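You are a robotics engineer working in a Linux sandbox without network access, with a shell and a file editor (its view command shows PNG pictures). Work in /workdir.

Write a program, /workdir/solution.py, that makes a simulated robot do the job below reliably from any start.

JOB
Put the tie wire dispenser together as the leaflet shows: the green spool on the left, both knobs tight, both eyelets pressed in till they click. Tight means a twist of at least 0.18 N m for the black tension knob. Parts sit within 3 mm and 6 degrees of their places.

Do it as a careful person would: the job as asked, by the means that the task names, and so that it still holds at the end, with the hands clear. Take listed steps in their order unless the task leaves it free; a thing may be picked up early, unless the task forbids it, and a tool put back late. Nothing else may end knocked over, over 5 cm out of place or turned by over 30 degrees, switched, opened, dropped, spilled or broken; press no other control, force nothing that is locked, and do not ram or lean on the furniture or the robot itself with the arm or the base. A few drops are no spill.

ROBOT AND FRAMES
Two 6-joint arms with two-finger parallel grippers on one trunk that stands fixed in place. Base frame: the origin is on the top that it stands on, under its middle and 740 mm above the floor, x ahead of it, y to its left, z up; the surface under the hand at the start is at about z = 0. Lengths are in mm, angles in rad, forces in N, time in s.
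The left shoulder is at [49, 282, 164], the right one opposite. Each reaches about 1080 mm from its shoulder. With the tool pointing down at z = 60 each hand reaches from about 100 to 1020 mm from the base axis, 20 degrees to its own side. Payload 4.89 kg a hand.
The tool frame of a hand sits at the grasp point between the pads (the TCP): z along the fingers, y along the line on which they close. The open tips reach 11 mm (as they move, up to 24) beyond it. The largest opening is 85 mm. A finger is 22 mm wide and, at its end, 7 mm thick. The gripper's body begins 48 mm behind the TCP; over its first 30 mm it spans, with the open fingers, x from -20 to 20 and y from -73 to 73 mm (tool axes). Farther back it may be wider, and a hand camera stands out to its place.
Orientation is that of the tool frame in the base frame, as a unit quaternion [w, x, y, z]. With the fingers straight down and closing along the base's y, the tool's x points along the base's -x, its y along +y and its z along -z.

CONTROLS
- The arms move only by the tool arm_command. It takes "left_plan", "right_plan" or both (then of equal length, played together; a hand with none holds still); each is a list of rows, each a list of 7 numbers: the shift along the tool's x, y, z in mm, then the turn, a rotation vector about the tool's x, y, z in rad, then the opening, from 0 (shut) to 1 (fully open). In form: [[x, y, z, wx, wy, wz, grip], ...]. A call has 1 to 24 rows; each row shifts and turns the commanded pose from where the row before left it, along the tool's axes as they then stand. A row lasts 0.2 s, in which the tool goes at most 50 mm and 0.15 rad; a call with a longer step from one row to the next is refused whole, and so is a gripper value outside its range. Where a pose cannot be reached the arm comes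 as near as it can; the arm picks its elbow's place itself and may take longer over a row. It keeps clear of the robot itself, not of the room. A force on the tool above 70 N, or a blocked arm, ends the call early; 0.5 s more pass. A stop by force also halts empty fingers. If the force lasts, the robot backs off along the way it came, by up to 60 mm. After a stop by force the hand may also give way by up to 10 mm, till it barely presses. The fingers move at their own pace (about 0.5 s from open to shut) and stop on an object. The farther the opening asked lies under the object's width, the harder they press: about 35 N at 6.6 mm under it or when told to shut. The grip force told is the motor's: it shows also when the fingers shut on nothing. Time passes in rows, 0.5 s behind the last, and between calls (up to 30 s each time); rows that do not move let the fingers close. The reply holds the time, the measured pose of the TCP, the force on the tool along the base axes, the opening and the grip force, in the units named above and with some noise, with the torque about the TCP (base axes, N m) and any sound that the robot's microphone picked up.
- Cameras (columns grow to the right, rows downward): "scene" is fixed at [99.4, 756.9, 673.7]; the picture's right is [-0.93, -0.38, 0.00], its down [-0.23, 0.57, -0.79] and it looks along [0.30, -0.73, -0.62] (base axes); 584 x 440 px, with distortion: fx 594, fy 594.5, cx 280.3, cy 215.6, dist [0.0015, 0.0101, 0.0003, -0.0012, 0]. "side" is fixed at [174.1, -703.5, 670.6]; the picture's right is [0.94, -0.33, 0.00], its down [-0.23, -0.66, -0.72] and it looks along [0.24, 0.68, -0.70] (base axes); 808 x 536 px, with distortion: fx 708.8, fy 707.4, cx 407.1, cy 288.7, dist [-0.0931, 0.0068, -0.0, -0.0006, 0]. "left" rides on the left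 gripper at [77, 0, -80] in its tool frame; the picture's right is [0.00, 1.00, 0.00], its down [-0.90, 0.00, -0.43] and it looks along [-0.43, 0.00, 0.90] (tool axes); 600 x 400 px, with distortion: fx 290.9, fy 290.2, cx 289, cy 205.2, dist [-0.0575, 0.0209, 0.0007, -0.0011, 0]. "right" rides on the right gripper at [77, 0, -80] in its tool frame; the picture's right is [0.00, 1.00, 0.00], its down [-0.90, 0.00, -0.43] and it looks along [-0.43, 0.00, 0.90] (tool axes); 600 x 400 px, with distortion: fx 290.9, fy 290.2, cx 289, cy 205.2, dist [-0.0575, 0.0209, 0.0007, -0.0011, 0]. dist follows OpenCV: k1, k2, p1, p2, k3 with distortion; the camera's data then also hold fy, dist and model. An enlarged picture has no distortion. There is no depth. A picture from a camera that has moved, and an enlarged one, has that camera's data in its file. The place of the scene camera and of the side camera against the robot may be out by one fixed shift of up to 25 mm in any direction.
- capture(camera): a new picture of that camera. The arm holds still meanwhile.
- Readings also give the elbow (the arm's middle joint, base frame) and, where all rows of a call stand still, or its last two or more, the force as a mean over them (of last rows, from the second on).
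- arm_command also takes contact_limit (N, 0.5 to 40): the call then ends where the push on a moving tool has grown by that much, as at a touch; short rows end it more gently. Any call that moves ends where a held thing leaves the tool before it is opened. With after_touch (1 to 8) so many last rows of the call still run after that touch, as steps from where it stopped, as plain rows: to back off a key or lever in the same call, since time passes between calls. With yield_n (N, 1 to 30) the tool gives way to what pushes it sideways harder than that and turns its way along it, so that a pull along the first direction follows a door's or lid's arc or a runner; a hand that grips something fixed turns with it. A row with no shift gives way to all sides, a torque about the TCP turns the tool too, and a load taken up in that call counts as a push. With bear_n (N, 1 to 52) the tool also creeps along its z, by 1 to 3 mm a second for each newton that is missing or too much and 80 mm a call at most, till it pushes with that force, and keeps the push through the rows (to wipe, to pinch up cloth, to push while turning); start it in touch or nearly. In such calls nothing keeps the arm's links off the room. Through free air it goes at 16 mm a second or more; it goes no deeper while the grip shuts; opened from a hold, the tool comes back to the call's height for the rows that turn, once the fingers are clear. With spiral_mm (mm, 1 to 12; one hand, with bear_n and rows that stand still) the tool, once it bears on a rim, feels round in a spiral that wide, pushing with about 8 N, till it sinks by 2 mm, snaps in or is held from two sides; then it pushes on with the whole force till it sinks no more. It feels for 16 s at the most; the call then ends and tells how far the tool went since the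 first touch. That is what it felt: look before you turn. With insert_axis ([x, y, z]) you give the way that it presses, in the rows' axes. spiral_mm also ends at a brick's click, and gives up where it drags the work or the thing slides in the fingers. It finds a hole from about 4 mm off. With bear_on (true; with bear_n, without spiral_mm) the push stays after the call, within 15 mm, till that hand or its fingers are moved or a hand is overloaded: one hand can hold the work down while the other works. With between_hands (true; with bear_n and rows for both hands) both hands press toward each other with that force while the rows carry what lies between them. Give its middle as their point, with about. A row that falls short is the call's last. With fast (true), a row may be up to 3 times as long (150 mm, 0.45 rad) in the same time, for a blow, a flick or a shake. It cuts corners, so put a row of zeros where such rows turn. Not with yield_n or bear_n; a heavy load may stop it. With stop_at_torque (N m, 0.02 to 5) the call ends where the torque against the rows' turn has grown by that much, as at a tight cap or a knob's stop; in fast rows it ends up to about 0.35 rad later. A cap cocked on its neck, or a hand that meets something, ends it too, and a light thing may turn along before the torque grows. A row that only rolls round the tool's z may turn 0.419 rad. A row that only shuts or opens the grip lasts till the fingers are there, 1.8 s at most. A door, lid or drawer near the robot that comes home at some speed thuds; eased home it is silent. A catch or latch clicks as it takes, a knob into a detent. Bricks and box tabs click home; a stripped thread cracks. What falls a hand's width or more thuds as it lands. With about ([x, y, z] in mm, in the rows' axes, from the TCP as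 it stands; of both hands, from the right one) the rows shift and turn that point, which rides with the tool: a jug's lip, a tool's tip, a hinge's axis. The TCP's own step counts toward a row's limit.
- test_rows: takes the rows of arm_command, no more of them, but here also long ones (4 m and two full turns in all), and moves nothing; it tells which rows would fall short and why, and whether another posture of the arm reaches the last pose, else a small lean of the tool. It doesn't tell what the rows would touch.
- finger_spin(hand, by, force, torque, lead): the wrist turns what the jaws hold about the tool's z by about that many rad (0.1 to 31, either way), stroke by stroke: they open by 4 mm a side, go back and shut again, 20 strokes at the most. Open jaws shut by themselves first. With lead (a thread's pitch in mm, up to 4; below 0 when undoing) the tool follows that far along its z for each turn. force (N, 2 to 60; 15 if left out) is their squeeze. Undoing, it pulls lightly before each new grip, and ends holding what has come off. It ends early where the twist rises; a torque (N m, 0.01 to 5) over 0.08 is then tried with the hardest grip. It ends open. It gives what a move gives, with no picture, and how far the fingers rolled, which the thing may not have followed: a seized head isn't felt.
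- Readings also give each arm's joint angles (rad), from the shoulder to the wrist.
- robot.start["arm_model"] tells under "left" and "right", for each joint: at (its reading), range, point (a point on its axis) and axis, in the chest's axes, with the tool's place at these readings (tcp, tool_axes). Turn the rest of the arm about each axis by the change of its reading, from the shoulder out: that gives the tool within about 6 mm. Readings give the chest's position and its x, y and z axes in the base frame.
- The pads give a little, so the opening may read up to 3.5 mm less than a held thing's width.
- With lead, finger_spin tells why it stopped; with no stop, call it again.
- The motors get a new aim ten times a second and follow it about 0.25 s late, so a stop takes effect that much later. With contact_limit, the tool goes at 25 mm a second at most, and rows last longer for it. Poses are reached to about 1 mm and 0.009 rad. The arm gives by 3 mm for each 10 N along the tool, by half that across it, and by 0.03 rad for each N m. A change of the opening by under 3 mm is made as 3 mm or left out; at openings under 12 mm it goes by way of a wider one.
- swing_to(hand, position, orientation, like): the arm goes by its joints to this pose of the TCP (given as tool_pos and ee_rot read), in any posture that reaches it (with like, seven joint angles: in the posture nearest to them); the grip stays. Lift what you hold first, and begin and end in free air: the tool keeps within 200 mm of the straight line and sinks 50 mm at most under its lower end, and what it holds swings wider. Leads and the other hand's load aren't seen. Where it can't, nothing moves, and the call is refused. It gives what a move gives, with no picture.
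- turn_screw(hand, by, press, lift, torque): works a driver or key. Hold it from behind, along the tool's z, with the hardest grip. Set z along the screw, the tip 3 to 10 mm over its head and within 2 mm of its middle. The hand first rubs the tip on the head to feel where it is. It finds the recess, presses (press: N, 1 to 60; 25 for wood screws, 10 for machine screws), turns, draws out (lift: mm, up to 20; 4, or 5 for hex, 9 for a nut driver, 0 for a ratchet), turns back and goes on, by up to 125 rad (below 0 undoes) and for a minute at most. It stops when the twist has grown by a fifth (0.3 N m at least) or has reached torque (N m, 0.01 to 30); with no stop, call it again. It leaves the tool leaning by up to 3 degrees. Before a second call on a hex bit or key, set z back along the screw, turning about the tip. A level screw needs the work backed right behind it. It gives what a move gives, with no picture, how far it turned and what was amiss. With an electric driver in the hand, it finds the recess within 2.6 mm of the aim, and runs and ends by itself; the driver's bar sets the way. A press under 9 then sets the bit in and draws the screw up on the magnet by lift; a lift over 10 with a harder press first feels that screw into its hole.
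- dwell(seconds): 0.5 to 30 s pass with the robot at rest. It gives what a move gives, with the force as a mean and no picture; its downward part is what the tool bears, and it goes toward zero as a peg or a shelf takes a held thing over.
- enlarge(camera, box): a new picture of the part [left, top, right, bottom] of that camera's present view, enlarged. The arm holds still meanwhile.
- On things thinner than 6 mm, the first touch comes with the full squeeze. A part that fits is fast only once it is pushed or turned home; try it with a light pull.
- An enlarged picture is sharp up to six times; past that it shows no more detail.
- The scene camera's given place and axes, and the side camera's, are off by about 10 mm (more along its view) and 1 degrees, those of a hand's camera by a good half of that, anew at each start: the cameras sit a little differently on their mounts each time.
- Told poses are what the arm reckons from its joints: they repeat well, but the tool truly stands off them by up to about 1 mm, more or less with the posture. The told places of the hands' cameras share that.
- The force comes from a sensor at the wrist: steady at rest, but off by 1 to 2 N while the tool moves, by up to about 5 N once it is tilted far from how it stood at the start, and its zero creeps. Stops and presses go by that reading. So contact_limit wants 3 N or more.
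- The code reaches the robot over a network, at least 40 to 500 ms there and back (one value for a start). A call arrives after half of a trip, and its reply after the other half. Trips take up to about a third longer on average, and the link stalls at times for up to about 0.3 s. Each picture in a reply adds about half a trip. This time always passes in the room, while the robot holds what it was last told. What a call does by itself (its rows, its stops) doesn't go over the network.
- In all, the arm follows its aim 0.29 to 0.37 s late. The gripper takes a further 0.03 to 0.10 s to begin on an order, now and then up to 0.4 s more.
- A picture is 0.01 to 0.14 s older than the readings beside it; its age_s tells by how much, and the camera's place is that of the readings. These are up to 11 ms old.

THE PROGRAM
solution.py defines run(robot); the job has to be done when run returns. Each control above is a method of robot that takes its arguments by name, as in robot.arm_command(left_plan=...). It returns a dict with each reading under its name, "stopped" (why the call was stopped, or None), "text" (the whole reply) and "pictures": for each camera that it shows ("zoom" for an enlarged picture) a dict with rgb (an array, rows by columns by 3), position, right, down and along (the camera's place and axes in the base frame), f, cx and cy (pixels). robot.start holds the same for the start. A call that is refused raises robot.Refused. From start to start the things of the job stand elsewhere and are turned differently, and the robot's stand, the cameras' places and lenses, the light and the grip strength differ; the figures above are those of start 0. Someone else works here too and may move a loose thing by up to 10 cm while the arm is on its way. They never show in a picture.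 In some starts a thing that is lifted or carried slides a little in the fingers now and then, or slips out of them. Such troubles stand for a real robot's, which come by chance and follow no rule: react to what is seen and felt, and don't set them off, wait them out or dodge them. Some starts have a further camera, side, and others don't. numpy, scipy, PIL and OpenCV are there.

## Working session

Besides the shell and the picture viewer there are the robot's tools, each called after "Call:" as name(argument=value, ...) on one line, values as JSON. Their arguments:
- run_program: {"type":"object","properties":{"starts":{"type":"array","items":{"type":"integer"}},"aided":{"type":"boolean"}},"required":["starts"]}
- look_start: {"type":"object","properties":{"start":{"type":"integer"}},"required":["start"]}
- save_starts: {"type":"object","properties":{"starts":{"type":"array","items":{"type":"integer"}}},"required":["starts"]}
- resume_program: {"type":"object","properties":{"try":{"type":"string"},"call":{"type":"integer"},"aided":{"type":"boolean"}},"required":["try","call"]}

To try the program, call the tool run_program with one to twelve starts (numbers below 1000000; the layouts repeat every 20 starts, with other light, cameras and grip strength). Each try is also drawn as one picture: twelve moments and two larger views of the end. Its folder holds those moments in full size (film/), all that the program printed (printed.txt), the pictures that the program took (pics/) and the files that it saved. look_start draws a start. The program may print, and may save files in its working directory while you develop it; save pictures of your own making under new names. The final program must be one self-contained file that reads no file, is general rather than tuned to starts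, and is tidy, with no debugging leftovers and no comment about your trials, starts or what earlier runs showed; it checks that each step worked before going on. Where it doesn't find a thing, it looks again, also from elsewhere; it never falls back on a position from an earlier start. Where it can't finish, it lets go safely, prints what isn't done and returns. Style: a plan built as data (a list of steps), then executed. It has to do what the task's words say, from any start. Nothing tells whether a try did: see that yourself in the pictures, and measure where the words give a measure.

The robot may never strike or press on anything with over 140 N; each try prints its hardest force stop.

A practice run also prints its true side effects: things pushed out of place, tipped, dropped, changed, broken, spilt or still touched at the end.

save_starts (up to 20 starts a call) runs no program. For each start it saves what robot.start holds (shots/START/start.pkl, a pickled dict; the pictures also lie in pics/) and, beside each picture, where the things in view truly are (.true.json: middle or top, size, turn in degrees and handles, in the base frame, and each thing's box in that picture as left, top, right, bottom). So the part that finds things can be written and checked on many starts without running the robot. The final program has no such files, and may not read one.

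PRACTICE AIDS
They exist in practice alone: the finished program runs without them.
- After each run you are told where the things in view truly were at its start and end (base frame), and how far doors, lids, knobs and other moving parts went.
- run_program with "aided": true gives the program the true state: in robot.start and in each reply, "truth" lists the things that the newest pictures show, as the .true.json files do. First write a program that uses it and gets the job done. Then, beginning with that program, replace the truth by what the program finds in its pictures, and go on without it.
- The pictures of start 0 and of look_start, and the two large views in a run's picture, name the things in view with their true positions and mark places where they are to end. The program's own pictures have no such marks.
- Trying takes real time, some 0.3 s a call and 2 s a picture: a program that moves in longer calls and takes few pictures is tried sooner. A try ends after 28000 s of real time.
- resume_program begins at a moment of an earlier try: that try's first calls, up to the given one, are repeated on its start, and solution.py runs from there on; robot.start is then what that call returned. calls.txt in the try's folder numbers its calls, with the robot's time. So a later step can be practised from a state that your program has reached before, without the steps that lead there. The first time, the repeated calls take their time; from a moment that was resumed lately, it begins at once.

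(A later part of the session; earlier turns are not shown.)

```bash
cd /workdir && cat src/60_job.py src/70_plan.py
```

```text
# ---------------------------------------------------------------------------
# Handling the parts
# ---------------------------------------------------------------------------
THREAD_PITCH = 1.25
WOUND_BACK, STROKE = -2.8, 5.6      # the wrist's roll before a stroke, and the length of one
FREE_RUN = 27.0                     # rad that a started knob turns before it may begin to bear
TIGHT, ENOUGH = 0.26, 0.22          # N m: the twist aimed at, and the least that counts


@dataclass(frozen=True, eq=False)
class Seat:
    """A part's place in the foot's frame, and how the part goes in."""
    kind: Kind
    pose: Pose
    entry: float            # how high over it the part comes free
    drop: float = 0.0       # how high over it the part may be let go
    proud: float = 2.5      # how high over it the part may stand, till a later step brings it home
    on: "Seat" = None       # the part that takes it, if not the foot

    def has(self, part, foot):
        """Whether the part is on this seat."""
        pose = foot.pose.inverse() @ part.pose
        offset = pose.p - self.pose.p
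        square = abs(pose.R[1, 1]) > 0.995 or self.kind is not BRIDGE
        return norm(offset[:2]) < 2.8 and -2.5 < offset[2] < self.proud and pose.z[2] > 0.985 and square


class Fitter(Bench):
    """Fetches the parts and fits them."""

    def __init__(self, robot):
        super().__init__(robot)
        self.last_hand = self.hands[1]
        self.pending = None     # a seat that a part was lowered to, but hasn't been seen on

    # ----- where a part may go

    def seat_goal(self, seat):
        poses = [pose for pose in same_placements(part_at(seat.kind, self.foot.pose @ seat.pose)) if pose.z[2] > 0]
        return Goal(poses, seat.entry, seat.drop, roll=WOUND_BACK if seat.kind is KNOB else None)

    def free_spots(self, side, without=None):
        """Points on the bare board, the roomiest and handiest for that side first."""
        spots = self.board.pose.world([(x, y, 0) for x in range(-100, 101, 20) for y in range(-380, 381, 20)])
        room = np.min([thing.distance(spots + 25 * UP) for thing in self.things(self.hands[0], without)
                       if thing not in (self.board, self.table)], axis=0)
        bumps = Thing(Shape(boxes=BOARD.boxes[1:].reshape(-1, 6)), self.board.pose).distance(spots)
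        cost = 0.003 * norm(spots[:, :2] - [370, side * 220]) - np.minimum(room, 95) / 30 - np.minimum(bumps, 45) / 12
        cost += 10 * (norm(np.abs(spots[:, :2]) - np.abs(SHOULDER[:2])) < 290)
        return spots[np.argsort(cost)]

    def staging_goals(self, part):
        """Goals on the board for a round part to be gripped anew: standing, and lying."""
        kind, spot = part.kind, self.free_spots(np.sign(part.pose.p[1]), part)[0]
        standing = [Pose(spot + UP * kind.stand, rot(UP * yaw)) for yaw in YAWS]
        lying = [Pose(spot + UP * kind.width / 2, rot(UP * yaw) @ rot(Y_AXIS * lean))
                 for yaw in YAWS for lean in (np.pi / 2, -np.pi / 2)]
        return Goal(standing, 0, 1.5), Goal(lying, 0, 1.5)

    def as_held(self, hand):
        """A goal on the board for the held part, tilted as it is now."""
        part, spot = hand.bodies()[2], self.free_spots(hand.arm.side)[0]
        middle = spot + UP * (part.pose.p[2] - part.points[:, 2].min())
        return Goal([Pose(middle, rot(UP * yaw) @ part.pose.R) for yaw in YAWS], 0, 12)

    def plan_fetch(self, part, seat, goal, usual):
        """The best way to take the part toward its goal, if need be by way of another grip."""
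        standing, lying = self.staging_goals(part)

        def goals_for(grip):
            tilt = abs(grip.tilt)
            if part.kind is BRIDGE:
                return [(goal, 2 * tilt)] if grip.face == "top" else [(OTHER_HAND, 3 if grip.face == "side" else 6)]
            goals = [(ELSEWHERE, 12)]
            if tilt <= (MAX_LEAN if seat.drop > 2 else 0):
                goals.append((goal, 0.4 * (tilt > 0) + 1.5 * tilt ** 2))
            if tilt < MAX_LEAN:
                goals.append((standing, 3 + 2 * tilt ** 2 + 4 * (tilt == 0)))
            elif part.pose.z[2] < -0.3:
                goals.append((lying, 8 + 2 * (tilt - np.pi / 2) ** 2))
            return goals

        spaces = {hand: (self.space(hand, part, alone=True), 0 if hand is usual else 1.5) for hand in self.hands}
        pick = plan_pick(spaces, part, goals_for)
        if pick is None:
            self.loose.append(self.loose.pop(self.loose.index(part)))
            self.barred.clear()
            raise Mishap(f"there is no room to grip the {part.kind.name}")
        return pick

    # ----- fetching

    def fetch(self, seat):
        """Gets a part for the seat into a hand, held so that it can be fitted; gives that hand."""
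        goal = self.seat_goal(seat)
        for _ in range(4):
            if not any(part.kind is seat.kind for part in self.loose):
                self.search([seat.kind])
            part = next((part for part in self.loose if part.kind is seat.kind), None)
            if part is None:
                raise Mishap(f"no {seat.kind.name} is to be seen")
            usual = self.hands[int(part.pose.p[1] < 0)]
            part = self.inspect(usual, part)
            pick = replanning(self.pick_up, part, seat, goal, usual)
            hand = pick.hand
            if pick.goal is goal:
                return hand
            if pick.goal is OTHER_HAND:
                return self.pass_bridge(hand)
            self.set_down(hand, self.as_held(hand) if pick.goal is ELSEWHERE else pick.goal)
        raise Mishap(f"the {seat.kind.name} can't be had in a fit grip")

    def pick_up(self, part, seat, goal, usual):
        pick = self.plan_fetch(part, seat, goal, usual)
        hand = self.last_hand = pick.hand
        self.park(self.other(hand))
        self.grasp(hand, pick.part, pick.grip, pick.opening, part)
        self.loose.remove(part)
        hand.lift(25)
        return pick

    def grasp(self, hand, part, grip, opening, known_as=None):
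        """Comes near, takes a last look, and closes the fingers on the part."""
        kind, tool = part.kind, grip.tool(part.pose)
        self.travel(hand, tool.shifted(-tool.z * APPROACH), opening, [tool])
        view = self.look(hand, part.pose.p, 2.2 * kind.shape.radius + 20, known_as)
        stiffness = (0, 0, 30 if known_as else 0, FIXED, FIXED, 0) if kind is BRIDGE else (0, 0, 30) + (FIXED,) * 3
        seen = refit(part, view, 6, stiffness, np.eye(3) if known_as else part.pose.R)
        if view.match(seen) < 0.45:
            raise Mishap(f"the {kind.name} has been moved")
        tool = grip.tool(seen.pose)
        hand.move(tool.shifted(-tool.z * (14 + kind.height)))
        short = hand.touch(tool)
        if short > 2.5 or not hand.take(kind, grip):
            hand.open_to(opening)
            hand.move(tool.shifted(-tool.z * APPROACH))
            self.barred.append((hand, tool))
            raise Mishap(f"the fingers missed the {kind.name}")

    def set_down(self, hand, goal):
        """Puts the held part down at the goal on the board, and notes it there."""
        spaces = [self.space(each, alone=True) for each in self.hands]
        handy = [pose for pose in goal.poses if any(lies_open(space, part_at(hand.kind, pose)) for space in spaces)]
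        if plan_placing(self.space(hand), hand.grip, replace(goal, poses=handy)):
            goal = replace(goal, poses=handy)
        placing = replanning(self.hover, hand, goal)
        with suppress(Mishap):
            self.measure_load(hand)
        hand.touch(hand.grip.tool(placing.pose).shifted(-UP * 8), 5)
        self.loose.insert(0, hand.bodies()[2])
        self.let_go(hand, 40)

    def let_go(self, hand, rise):
        hand.open_to(hand.width + 12)
        hand.rise(rise)

    def pass_bridge(self, giver):
        """Passes the bridge from hand to hand till one has it from the top; gives that hand."""
        while giver.grip.face != "top":
            taker, taking = self.other(giver), passing_grip(giver.grip)
            meeting = taking and plan_passing(self.space(giver, alone=True), self.space(taker, alone=True),
                                              giver.grip, taking)
            if not meeting:
                raise Mishap("the hands can't meet over the bridge")
            self.travel(giver, giver.grip.tool(meeting.pose))
            self.measure_load(giver)
            self.grasp(taker, giver.bodies()[2], taking, taking.width + 18)
            giver.open_to(giver.width + 12)
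            giver.move(giver.aim.shifted(-giver.aim.z * (APPROACH + 20)))
            self.park(giver)
            giver = self.last_hand = taker
        return giver

    # ----- bringing a part to its seat

    def measure_load(self, hand):
        """Sees how the part sits in the fingers; gives the angle by which that differs from what was thought."""
        held = hand.bodies()[2]
        view = self.look(hand, held.pose.p, 2.2 * held.shape.radius + 14)
        seen = fit_held(held, view)
        if seen is None:
            raise Mishap(f"the {hand.kind.name} can't be made out in the fingers")
        before, hand.grip = hand.grip, replace(hand.grip, held=view.tool.inverse() @ seen.pose)
        return before.held.gap(hand.grip.held)[1]

    def hover(self, hand, goal):
        """Carries the held part over the goal, a little to the side so as not to hide it; gives the placing."""
        space = self.space(hand)
        placing = plan_placing(space, hand.grip, goal)
        if placing is None:
            raise Mishap(f"there is no room to put the {hand.kind.name} down so held")
        tool = hand.grip.tool(placing.pose)
        aside = unit(np.cross(tool.R[:, 1], UP))
        aside *= -np.sign(aside @ tool.R[:, 0]) * (hand.kind.width / 2 + 10)
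        shares = (1, 0) if goal.entry and hand.kind is not BRIDGE else (0,)
        poses = [tool.shifted(aside * share + UP * (goal.entry + rise)) for rise in (16, 30, 45) for share in shares]
        self.travel(hand, max(poses, key=lambda pose: min(space.slack(pose, hand.width, hand.load), 6)))
        return placing

    def carry(self, hand, goal):
        """Carries the held part over the goal and measures it there, till it sits as planned for; gives the placing."""
        for _ in range(3):
            placing = replanning(self.hover, hand, goal)
            if self.measure_load(hand) < 0.12:
                break
        return placing

    def measure_dispenser(self, hand, seat):
        """The foot's frame, as the thing that takes this seat's part shows it from where the hand is."""
        point = hand.foot.pose.world(seat.pose.p)
        offset = seat.on.pose if seat.on else Pose()
        view = self.look(hand, (point + hand.foot.pose.world(offset.p)) / 2, 170, screens=hand.bodies()[2:])
        expected = Thing(seat.on.kind.shape if seat.on else FOOT, hand.foot.pose @ offset)
        view.screens = [s for s in view.screens if s.shape is not expected.shape]
        seen = refit(expected, view, 6, (0, 0, 10, FIXED, FIXED, 0))
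        if view.match(seen) < 0.35:
            raise Mishap("the dispenser can't be made out")
        if not seat.on:
            hand.foot = seen
        return seen.pose @ offset.inverse()

    def put_in(self, hand, seat):
        """Lowers the held part into its seat, as far as it goes freely or may be dropped from."""
        goal = self.seat_goal(seat)
        for attempt in range(3):
            placing = self.carry(hand, goal)
            frame = self.measure_dispenser(hand, seat)
            tool = hand.grip.tool(frame @ self.foot.pose.inverse() @ placing.pose)
            above = tool.shifted(UP * (seat.entry + 4))
            hand.move(above.shifted(UP * max(hand.pose.p[2] - above.p[2], 0)))
            hand.move(above)
            self.pending, highest = seat, tool.p[2] + seat.drop + seat.proud
            hand.touch(tool.shifted(UP * (placing.drop or -2)), 8 if seat.kind.shape is SPOOL else 5.5)
            if attempt and hand.pose.p[2] > highest:
                hand.command([hand.row()] * 2, bear_n=9, spiral_mm=3, insert_axis=list(map(float, -UP @ tool.R)))
            if hand.pose.p[2] <= highest:
                return
            hand.lift(above.p[2] + 10 - hand.pose.p[2])
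            self.pending = None
        raise Mishap(f"the {seat.kind.name} doesn't go in")

    def start_thread(self, hand):
        """Turns a knob that rests on its stud, and makes sure by a light pull that the thread has taken."""
        idle = hand.reading("ft_force") * [1, 1, 0]
        while hand.roll < STROKE + WOUND_BACK - 1:
            turn = min(1.6, STROKE + WOUND_BACK - hand.roll)
            if hand.command([hand.ease(idle)] + [hand.row(turn=-UP @ hand.aim.R * turn / 4)] * 4, bear_n=4.5):
                raise Mishap("the knob can't be turned")
        hand.command([hand.ease(idle), hand.row(UP @ hand.aim.R * 3.5)] + [hand.row()] * 3)
        if hand.reading("ft_force")[2] > -2.5:
            hand.lift(20)
            self.pending = None
            raise Mishap("the knob's thread hasn't taken")
        hand.command([hand.row(-UP @ hand.aim.R * 2)])

    def confirm(self, hand, seat):
        """Makes sure by a look that the part is on its seat."""
        expected = part_at(seat.kind, hand.foot.pose @ seat.pose.shifted(UP * (seat.proud - 2.5) / 2))
        view = self.look(hand, expected.pose.p, 2.2 * seat.kind.shape.radius + 30)
        seen = refit(expected, view, 6, (2, 2, 0, FIXED, FIXED, 0))
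        if view.match(seen) < 0.45 or not seat.has(seen, hand.foot):
            raise Mishap(f"the {seat.kind.name} doesn't seem to sit right")
        self.pending = None
        self.filled.append(seat)

    def stand_over(self, seat, roll, opening, rise):
        """Brings a hand upright over a filled seat; gives it, and the tool's pose with the TCP at the seat."""
        hand = self.last_hand
        self.park(self.other(hand))
        tool = Pose(hand.foot.pose.world(seat.pose.p), downward())
        tool = tool @ Pose(R=rot(UP * (roll - hand.arm.joints(tool)[5])))
        self.travel(hand, tool.shifted(UP * rise), opening)
        return hand, Pose(self.measure_dispenser(hand, seat).world(seat.pose.p), tool.R)

    # ----- the actions of the plan

    def place(self, seat):
        """Fetches a part and puts it on its seat, unless it has got there already."""
        if seat not in self.filled:
            hand = self.fetch(seat)
            self.put_in(hand, seat)
            if seat.kind is KNOB:
                self.start_thread(hand)
            self.let_go(hand, seat.entry + 45)
            self.confirm(hand, seat)

    def tighten(self, seat):
        """Turns a started knob, stroke by stroke, till the twist at the wrist shows it tight."""
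        loose, firm = KNOB.width + 12, KNOB.width - 5
        hand, tool = self.stand_over(seat, WOUND_BACK, loose, 75)
        tool = tool.shifted(UP * (tip(KNOB.width) - 2.5))
        hand.move(tool.shifted(UP * 22))
        if hand.touch(tool) > 3:
            raise Mishap("the fingers don't pass the knob")
        turned, bearing = 0.0, False
        while turned < 3 * FREE_RUN:
            rate = 0.04 if bearing else 0.13 if turned > FREE_RUN else 0.4
            hand.command([hand.row()] * 2)
            idle, start = hand.reading("ft_torque")[2], hand.roll
            hand.opening = 0 if bearing else firm
            stroke = [hand.row(UP * rate * THREAD_PITCH / (2 * np.pi), UP * rate)] * min(int(STROKE / rate), MAX_ROWS - 1)
            stopped = hand.command([hand.row()] + stroke, stop_at_torque=TIGHT if bearing else 0.11)
            twist = hand.reading("ft_torque")[2] - idle
            if abs(hand.width - KNOB.width) > 3:
                raise Mishap("the fingers don't find the knob")
            if bearing and stopped and twist >= ENOUGH:
                return self.let_go(hand, 45)
            turned, bearing = turned + hand.roll - start, stopped or twist > 0.11
            hand.opening = loose
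            count = int((hand.roll - WOUND_BACK) / ROW_ROLL) + 1
            hand.command([hand.row(), hand.row(hand.aim.local(tool.p))]
                         + [hand.row(turn=UP * (WOUND_BACK - hand.roll) / count)] * count)
        raise Mishap("the knob doesn't get tight")

    def press_home(self, seat):
        """Presses an eyelet with the shut fingertips till it clicks."""
        hand, tool = self.stand_over(seat, self.last_hand.roll, EYELET.width + 12, 70)
        hand.open_to(0)
        tool = tool.shifted(UP * (EYELET.height / 2 + tip(0)))
        for force in (24, 32, 40):
            hand.move(tool.shifted(UP * 6))
            if hand.touch(tool.shifted(-UP * 3), 4) > 7.5:
                raise Mishap("the eyelet stands too high to be pressed")
            hand.sounds.clear()
            hand.command([hand.row()] * 8, bear_n=force)
            hand.move(tool.shifted(UP * 10), 5)
            if any("snap" in sound or "click" in sound for sound in hand.sounds):
                return hand.move(tool.shifted(UP * 50))
        raise Mishap("the eyelet doesn't click")

    def clear_hands(self, _=None):
        for hand in (self.last_hand, self.other(self.last_hand)):
            self.park(hand)

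    # ----- after a mishap

    def recover(self):
        """Draws both hands back, lays down what they still hold, and sees what became of a part left at a seat."""
        for hand in self.hands:
            if not hand.holds():
                hand.open_to(hand.width + 10 if hand.width > 3 else 0)
            elif self.pending:
                hand.lift(self.pending.entry + 10)
                self.pending = None
            if hand.pose.p[2] < 200:
                hand.rise(200 - hand.pose.p[2], 15)
        for hand in self.hands:
            if hand.grip:
                self.park(self.other(hand))
                self.set_down(hand, self.as_held(hand))
        if self.pending:
            seat, hand, self.pending = self.pending, self.last_hand, None
            self.loose.insert(0, part_at(seat.kind, hand.foot.pose @ seat.pose.shifted(UP * seat.entry / 3)))
            if seat.has(self.inspect(hand, self.loose[0]), hand.foot):
                del self.loose[0]
                self.filled.append(seat)


# ---------------------------------------------------------------------------
# The plan
# ---------------------------------------------------------------------------
SIDES = (("left", 1), ("right", -1))
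ATTEMPTS = 8


@dataclass(frozen=True)
class Step:
    name: str
    action: object
    seat: Seat = None


def on_spindle(kind, side, height, drop, proud=2.5):
    return Seat(kind, Pose([SPINDLE_X, side * SPINDLE_Y, height]), SPINDLE_TOP + kind.stand - height, drop, proud)


def build_plan():
    """The leaflet's steps, in its order."""
    bridge = Seat(BRIDGE, Pose([SOCKET_X, 0, 70]), 15)
    plan = [Step("look the bench over", Fitter.survey)]
    plan += [Step(f"{name} brake pad", Fitter.place, on_spindle(PAD, side, 20.5, 39)) for name, side in SIDES]
    plan += [Step("green spool on the left", Fitter.place, on_spindle(GREEN_SPOOL, 1, 50, 6)),
             Step("bare spool on the right", Fitter.place, on_spindle(BARE_SPOOL, -1, 50, 6))]
    plan += [Step(f"{name} thrust collar", Fitter.place, on_spindle(COLLAR, side, 81, 6)) for name, side in SIDES]
    for name, side in SIDES:
        knob = on_spindle(KNOB, side, 97.5, 0, 10.5)
        plan += [Step(f"{name} knob started", Fitter.place, knob), Step(f"{name} knob tight", Fitter.tighten, knob)]
    plan += [Step("guide bridge", Fitter.place, bridge)]
    for name, side in SIDES:
        eyelet = Seat(EYELET, Pose([SOCKET_X, side * EYELET_HOLE_Y, 79]), 7, 0, 3.5, bridge)
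        plan += [Step(f"{name} eyelet set in", Fitter.place, eyelet),
                 Step(f"{name} eyelet clicked home", Fitter.press_home, eyelet)]
    return plan + [Step("hands clear", Fitter.clear_hands)]


def carry_out(fitter, step, troubles):
    """Does a step, taking it up afresh after each mishap; tells whether it got done."""
    for attempt in range(ATTEMPTS):
        try:
            if attempt:
                fitter.recover()
            step.action(fitter, *[step.seat] if step.seat else [])
            return True
        except troubles as trouble:
            print(f"{step.name}: {trouble}")
    return False


def run(robot):
    fitter, plan, troubles = Fitter(robot), build_plan(), (Mishap, robot.Refused)
    for index, step in enumerate(plan):
        if not carry_out(fitter, step, troubles):
            for ending in (Step("let go", Fitter.recover), plan[-1]):
                carry_out(fitter, ending, troubles)
            print("Not done:", ", ".join(step.name for step in plan[index:-1]))
            return
    print("The dispenser is put together.")
```

```bash
cd /workdir && cat src/50_robot.py src/55_bench.py
```

```text
# ---------------------------------------------------------------------------
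# A hand: moving, gripping and taking pictures
# ---------------------------------------------------------------------------
MAX_ROWS = 24
GIVE = np.array([0.15, 0.15, 0.3])      # mm by which the arm gives to a newton, along the tool's axes


class Mishap(Exception):
    """Something didn't go as planned, and the step has to be taken up afresh."""


class NoWay(Mishap):
    """The arm can't get to a pose that was planned."""


class Hand:
    """One arm with its gripper and its camera."""

    def __init__(self, robot, name, readings):
        self.robot, self.name, self.readings = robot, name, readings
        self.arm = Arm(1 if name == "left" else -1)
        self.lens = robot.start["pictures"][name]
        self.opening = MAX_OPENING      # as last asked for
        self.kind = self.grip = None    # of the part that it holds
        self.mount, self.wood = Pose(), (0, 0, 0)
        self.foot = None                # as this hand's camera has it
        self.sounds = []
        self.aside = Pose([370, self.arm.side * 560, 400], downward())
        self.bias = np.zeros(3)         # of the pictures' told places against the readings
        self.aim = self.pose            # the commanded pose, as reckoned from the rows
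        self.agreed = 1                 # calls on end whose readings bore that reckoning out

    def reading(self, name):
        return np.array(self.readings[f"{self.name}_{name}"], float)

    @property
    def pose(self):
        axes = Rotation.from_quat(np.roll(self.reading("ee_rot"), -1)).as_matrix()
        return Pose(self.reading("tool_pos") + self.bias, axes)

    @property
    def width(self):
        return float(np.clip(self.reading("grip_width"), 0, MAX_OPENING))

    @property
    def load(self):
        return self.grip and part_at(self.kind, self.grip.held)

    @property
    def roll(self):
        return -self.arm.side * self.reading("joint angles")[-1]

    def bodies(self):
        return hand_at(self.pose, self.width, self.load)

    def balls(self):
        return self.arm.chain([*np.delete(self.reading("joint angles"), 2)[:5], self.roll])[1]

    def holds(self):
        """Whether the fingers are pressing on something as wide as the part they were to take."""
        return bool(self.grip and -4 < self.width - self.grip.width < 2.5 and self.reading("grip_force") > 5)

    def row(self, shift=(0, 0, 0), turn=(0, 0, 0)):
        return [*map(float, shift), *map(float, turn), float(self.opening / MAX_OPENING)]

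    def rows(self, poses):
        return [self.row(a.local(b.p), rotvec(a.R.T @ b.R)) for a, b in zip([self.aim] + poses, poses)]

    def command(self, rows, **options):
        """Plays the rows and tells whether they were stopped; a part that slips out is a mishap."""
        reply = self.robot.arm_command(**{f"{self.name}_plan": rows}, **options)
        self.readings.update(reply)
        self.sounds.append(str(reply.get("heard", "")))
        way, pose = [self.aim], self.pose
        for row in rows:
            start = way[-1]
            way += [start @ Pose(np.multiply(row[:3], share), rot(np.multiply(row[3:6], share)))
                    for share in np.arange(1, 11) / 10]
        self.aim = way[-1]
        if "line" in (reply["stopped"] or ""):
            self.aim = min(way, key=lambda aim: np.dot(aim.gap(pose), (1, LEVER)))
        elif reply["stopped"] or "spiral_mm" in options:
            self.aim = pose
        elif "bear_n" in options:
            self.aim = self.aim @ Pose(UP * (self.aim.local(pose.p)[2] + GIVE[2] * options["bear_n"]))
        if self.grip and not self.holds():
            raise Mishap(f"the {self.kind.name} is no longer in the {self.name} hand")
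        return bool(reply["stopped"])

    def follow(self, path, **options):
        """Goes through the poses, one a row. Tells whether a stop that was asked for came; any other is a mishap."""
        while path:
            lead_in = straight(self.aim, path[0], 49, 0.148)
            if len(lead_in) > 2:
                raise Mishap(f"the {self.name} arm fell short")
            count = MAX_ROWS - len(lead_in) + 1
            if self.command(self.rows(lead_in + path[1:count]), **options):
                if not options:
                    raise Mishap(f"the {self.name} arm was stopped: {self.readings['stopped']}")
                return True
            if not options:
                astray = np.any(np.greater(self.aim.gap(self.pose), (1.6, 0.02)))
                self.agreed = 1 if astray else self.agreed + 1
                self.aim = self.aim.toward(self.pose, max(1 / self.agreed, 0.25))
            path = path[count:]
        return False

    def reaches(self, path):
        """Whether the robot holds that it can follow the path."""
        every = len(path) // (MAX_ROWS - 2) + 1
        reply = self.robot.test_rows(**{f"{self.name}_plan": self.rows(path[every - 1:-1:every] + path[-1:])})
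        return "fall short" not in reply["text"]

    def move(self, goal, step=20.0):
        """Goes straight to the goal, and makes sure that it is there."""
        for _ in range(3):
            self.follow(straight(self.aim, goal, step))
            if self.agreed > 1:
                return
        if norm(self.pose.p - goal.p) > 4:
            raise Mishap(f"the {self.name} arm can't get to its place")

    def rise(self, height, step=20.0):
        self.follow(straight(self.aim, self.aim.shifted(UP * height), step) + [self.aim.shifted(UP * height)])

    def lift(self, height):
        """Raises what it holds, gently; what turns out to be fast to something is let go."""
        if self.touch(self.aim.shifted(UP * height), 12 if self.kind.shape is SPOOL else 6.5) > 4:
            self.open_to(self.width + 12)
            raise Mishap(f"the {self.kind.name} is caught on something")

    def ease(self, idle):
        """A row that gives way to the sideways force that has come on since the idle reading."""
        return self.row((self.reading("ft_force") - idle) @ self.aim.R * GIVE * [1, 1, 0])

    def touch(self, goal, force=6.0):
        """Feels its way straight to the goal; gives the distance by which a touch left it short."""
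        self.follow(straight(self.aim, goal, 4.5), contact_limit=force)
        return norm(self.pose.p - goal.p)

    def open_to(self, opening):
        self.grip, self.opening = None, min(opening, MAX_OPENING)
        self.command([self.row()])

    def take(self, kind, grip):
        """Shuts the fingers on a part; tells whether they have it."""
        self.open_to(grip.width - 10 if grip.width > 24 else 0)
        self.kind, self.grip = kind, grip
        if not self.holds():
            self.grip = None
        return bool(self.grip)

    def picture(self, point=None, span=0.0):
        """An enlarged picture that takes in span mm around the point, or all that the camera sees."""
        size = np.array(self.lens["rgb"].shape[1::-1])
        middle, half = size / 2, size / 2
        if point is not None:
            seen = (self.pose @ CAMERA @ self.mount).local(point)
            ray = seen[:2] / max(seen[2], 1)
            ray *= 1 + self.lens.get("dist", [0])[0] * min(ray @ ray, 1)
            half = half * np.clip(self.lens["f"] * span / max(seen[2], 1) / size[1], 1 / 6, 1)
            middle = np.clip(ray * self.lens["f"] + [self.lens["cx"], self.lens["cy"]], half, size - half)
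        box = [int(round(x)) for x in (*(middle - half), *(middle + half))]
        return self.robot.enlarge(camera=self.name, box=box)["pictures"]["zoom"]

    def view(self, point=None, span=0.0, screens=()):
        view = View(self.picture(point, span), self.mount, self.wood)
        view.tool = view.told @ CAMERA.inverse()
        view.screens = [Thing(fingers(round(self.width)), view.tool), *screens]
        shift = 0.3 * (view.tool.p - self.pose.p)
        self.bias, self.aim = self.bias + shift, self.aim.shifted(shift)
        return view


# ---------------------------------------------------------------------------
# The bench: what is known of it, getting about over it, and looking at it
# ---------------------------------------------------------------------------
# Places of a camera from the foot (ahead, out to its own side, up), with the tool's pitch.
VIEWPOINTS = ((-60, 290, 520, 0.25), (-10, 150, 470, 0.3), (-130, 420, 450, 0.3), (60, 380, 490, 0.4))
# Yaw, pitch and distance of the looks at the foot by which a camera's mount is found.
CALIBRATION_LOOKS = ((0, 0.45, 340), (-1.3, 0, 250), (0, -0.25, 250), (1.3, 0, 250))
CLEAR_HEIGHT = 400.0


def replanning(action, *arguments):
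    """Does the action; where it finds no way, that pose is barred and it plans anew."""
    for _ in range(8):
        with suppress(NoWay):
            return action(*arguments)
    return action(*arguments)


class Bench:
    """Both hands and the things around them."""

    def __init__(self, robot):
        readings = dict(robot.start)
        self.hands = [Hand(robot, name, readings) for name in ("left", "right")]
        self.table, self.mast = Thing(TABLE, Pose()), Thing(MAST, Pose())
        self.board = self.foot = None
        self.clutter = []       # the leaflet, and heaps of cloth
        self.loose = []         # parts that lie about
        self.filled = []        # seats that have their part
        self.doubted = []       # parts seen from afar that a close look didn't bear out
        self.barred = []        # hands and poses that the robot declined

    def other(self, hand):
        return self.hands[hand is self.hands[0]]

    def mounted(self, foot):
        return [part_at(seat.kind, foot.pose @ seat.pose) for seat in self.filled]

    def things(self, hand, without=None):
        """All that is known to be on the bench, as this hand has it."""
        foot = hand.foot or self.foot
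        dispenser = [Thing(WALL, self.board.pose), self.board, foot, *self.mounted(foot)] if foot else []
        loose = [part for part in self.loose if part is not without]
        return [self.table, self.mast] + self.clutter + dispenser + loose

    def space(self, hand, without=None, alone=False):
        """What the hand has to keep clear of; alone, if the other is taken to be parked."""
        other = self.other(hand)
        balls = other.arm.chain(other.arm.joints(other.aside))[1] if alone else other.balls()
        return Space(hand.arm, self.things(hand, without) + ([] if alone else other.bodies()),
                     balls, [pose for whose, pose in self.barred if whose is hand])

    def travel(self, hand, goal, opening=None, onward=()):
        """Goes to the goal by a clear way, having made sure that the arm can also go onward from there."""
        widest = max(hand.width, opening or 0)
        routes = list(itertools.islice(self.space(hand).routes(hand.aim, goal, widest, hand.load), 0, 7, 3))
        for route in routes:
            if hand.reaches(route + list(onward)):
                hand.opening = opening or hand.opening
                hand.follow(route + [goal])
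                return
        self.barred.append((hand, [goal, *onward][-1]))
        raise NoWay(f"the {hand.name} hand has no clear way")

    def go_to(self, hand, pose):
        if hand.pose.gap(pose)[0] > 10:
            self.travel(hand, pose, None if hand.grip else MAX_OPENING)

    def park(self, hand):
        self.go_to(hand, hand.aside)

    def overlook(self, index):
        """Brings each hand to a viewpoint over its own half of the bench."""
        ahead, aside, height, pitch = VIEWPOINTS[index]
        x, y, _ = self.board.pose.p if self.board else (350, 0, 0)
        for hand in sorted(self.hands, key=lambda hand: hand.arm.side * hand.pose.p[1]):
            self.go_to(hand, aimed(np.array([x + ahead, y + hand.arm.side * aside, height]), 0, downward(0, pitch)))

    def look(self, hand, point, span, without=None, screens=()):
        """A view of that span around the point, with whatever may stand in its way."""
        sight = line(hand.pose.world(CAMERA.p), point, 20)[0]
        things = [thing for thing in self.things(hand, without) if thing not in (self.board, self.table)]
        things += [self.board.moved(self.board.pose.shifted(-3 * UP)), *self.other(hand).bodies()[:2], *screens]
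        return hand.view(point, span, [thing for thing in things if thing.distance(sight, span).min() < span])

    def survey(self):
        """Finds the foot, sets each camera by it, and finds the leaflet, other clutter and the parts."""
        for hand in self.hands:
            hand.wood = (0, 0, 0)
            hand.rise(max(CLEAR_HEIGHT - hand.pose.p[2], 0), 40)
        self.sight_foot()
        self.board = Thing(BOARD, self.foot.pose)
        self.clutter = [find_leaflet([], self.board)]
        for hand in self.hands:
            self.set_camera(hand)
        self.foot = self.hands[0].foot.moved(self.hands[0].foot.pose.toward(self.hands[1].foot.pose, 0.5))
        self.board = Thing(BOARD, Pose([*self.foot.pose.p[:2], BOARD_TOP], self.foot.pose.R))
        self.overlook(0)
        wide = [hand.view() for hand in self.hands]
        for hand, view in zip(self.hands, wide):
            hand.wood = wood_tone(view, self.board)
            view.tones -= hand.wood
        self.clutter = [find_leaflet(wide, self.board)] + [heap for view in wide for heap in find_heaps(view, self.foot)]
        self.search(KINDS)

    def sight_foot(self):
        for index in range(len(VIEWPOINTS)):
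            self.overlook(index)
            for hand in self.hands:
                self.foot = find_foot(hand.view())
                if self.foot:
                    return
        raise Mishap("the dispenser's foot is nowhere to be seen")

    def set_camera(self, hand):
        """Finds how the camera sits on its mount, and the foot's exact place, from several sides."""
        self.park(self.other(hand))
        middle, views = self.foot.pose.world([0, 0, 26]), []
        for yaw, pitch, distance in CALIBRATION_LOOKS:
            self.travel(hand, aimed(middle, distance, downward(hand.arm.side * yaw, pitch)))
            views.append(hand.view(middle, 210))
        foot, mount = calibrate(self.foot, views)
        if min(view.match(foot) for view in views) < 0.45:
            raise Mishap(f"the {hand.name} camera doesn't make out the foot")
        hand.foot, hand.mount = foot, mount

    def missing(self, kind):
        return kind.count - sum(x.kind is kind for x in self.loose + self.filled + [h for h in self.hands if h.grip])

    def search(self, kinds):
        """Looks from one viewpoint after another till all parts of these kinds are accounted for."""
        for index in range(len(VIEWPOINTS)):
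            if not any(self.missing(kind) for kind in kinds):
                return
            self.overlook(index)
            tiles = [(hand, hand.view([self.board.pose.p[0] + ahead, hand.pose.p[1], 0], 400 + 30 * index))
                     for hand in self.hands for ahead in (-130, 110)]
            for kind in kinds:
                self.follow_leads(kind, tiles, index)

    def follow_leads(self, kind, tiles, failures):
        """Enlarges the likeliest signs of a kind of part, and notes the parts that they turn out to be."""
        leads = []
        for hand, tile in tiles if self.missing(kind) else ():
            found = bar_leads(tile, [self.board, self.foot]) if kind is BRIDGE else round_leads(kind, tile, self.board)
            for merit, lead in found:
                others = [self.foot, self.mast, Thing(ARM_BASES, Pose()), *self.clutter, *self.doubted, *tile.screens]
                unlikely = any(thing.hides(lead.pose.p[None], tile.camera.p, 8)[0] for thing in others)
                leads.append((merit * (0.3 if unlikely else 1), hand, tile, lead))
        tried, tries = [], self.missing(kind) + 3 + 2 * failures
        least = (0.76 if kind in (KNOB, EYELET) else 0.68) - 0.05 * failures
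        for _, hand, tile, lead in sorted(leads, key=lambda entry: -entry[0]):
            if not self.missing(kind) or len(tried) == tries:
                return
            known = self.loose + self.mounted(self.foot)
            if (any(norm(lead.pose.p - spot) < 0.6 * kind.width for spot in tried)
                    or any(part.hides(lead.pose.p[None], tile.camera.p, 2)[0] for part in known)):
                continue
            tried.append(lead.pose.p)
            view = self.look(hand, lead.pose.p, 3 * kind.shape.radius + 20)
            part = recognise(attitudes(lead, view), [view], 0.8 * kind.shape.radius)
            if (part and view.match(part) > least and -15 < part.pose.p[2] < 130
                    and all(norm(part.pose.p - x.pose.p) > 9 for x in known)):
                self.loose.append(part)

    def look_closely(self, hand, target, known_as, earlier):
        """A view of the target from close by, and from another side than in the earlier views."""
        radius = target.shape.radius
        tool = plan_look(self.space(hand, known_as), hand.pose, target, 195 + radius, earlier)
        if tool is None:
            raise Mishap(f"the {hand.name} hand can't get a close look")
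        self.travel(hand, tool, MAX_OPENING)
        return self.look(hand, target.pose.p, 2.2 * radius + 36, known_as)

    def inspect(self, hand, part):
        """Looks at a loose part from close by and from several sides; gives it as it truly lies."""
        self.park(self.other(hand))
        kind, views, lead = part.kind, [], part
        for _ in range(3):
            views.append(replanning(self.look_closely, hand, lead, part, views))
            found = recognise(attitudes(lead, views[-1]), views[-2:], 30)
            lead = found or lead
            if found and len(views) > 1:
                found = come_to_rest(found, [self.table, self.board, hand.foot], views[-1].camera.p)
                self.loose[self.loose.index(part)] = found
                return found
            if lead is part and len(views) > 1:
                break
        self.loose.remove(part)
        self.doubted.append(part)
        raise Mishap(f"the {kind.name} isn't where it was seen")
```

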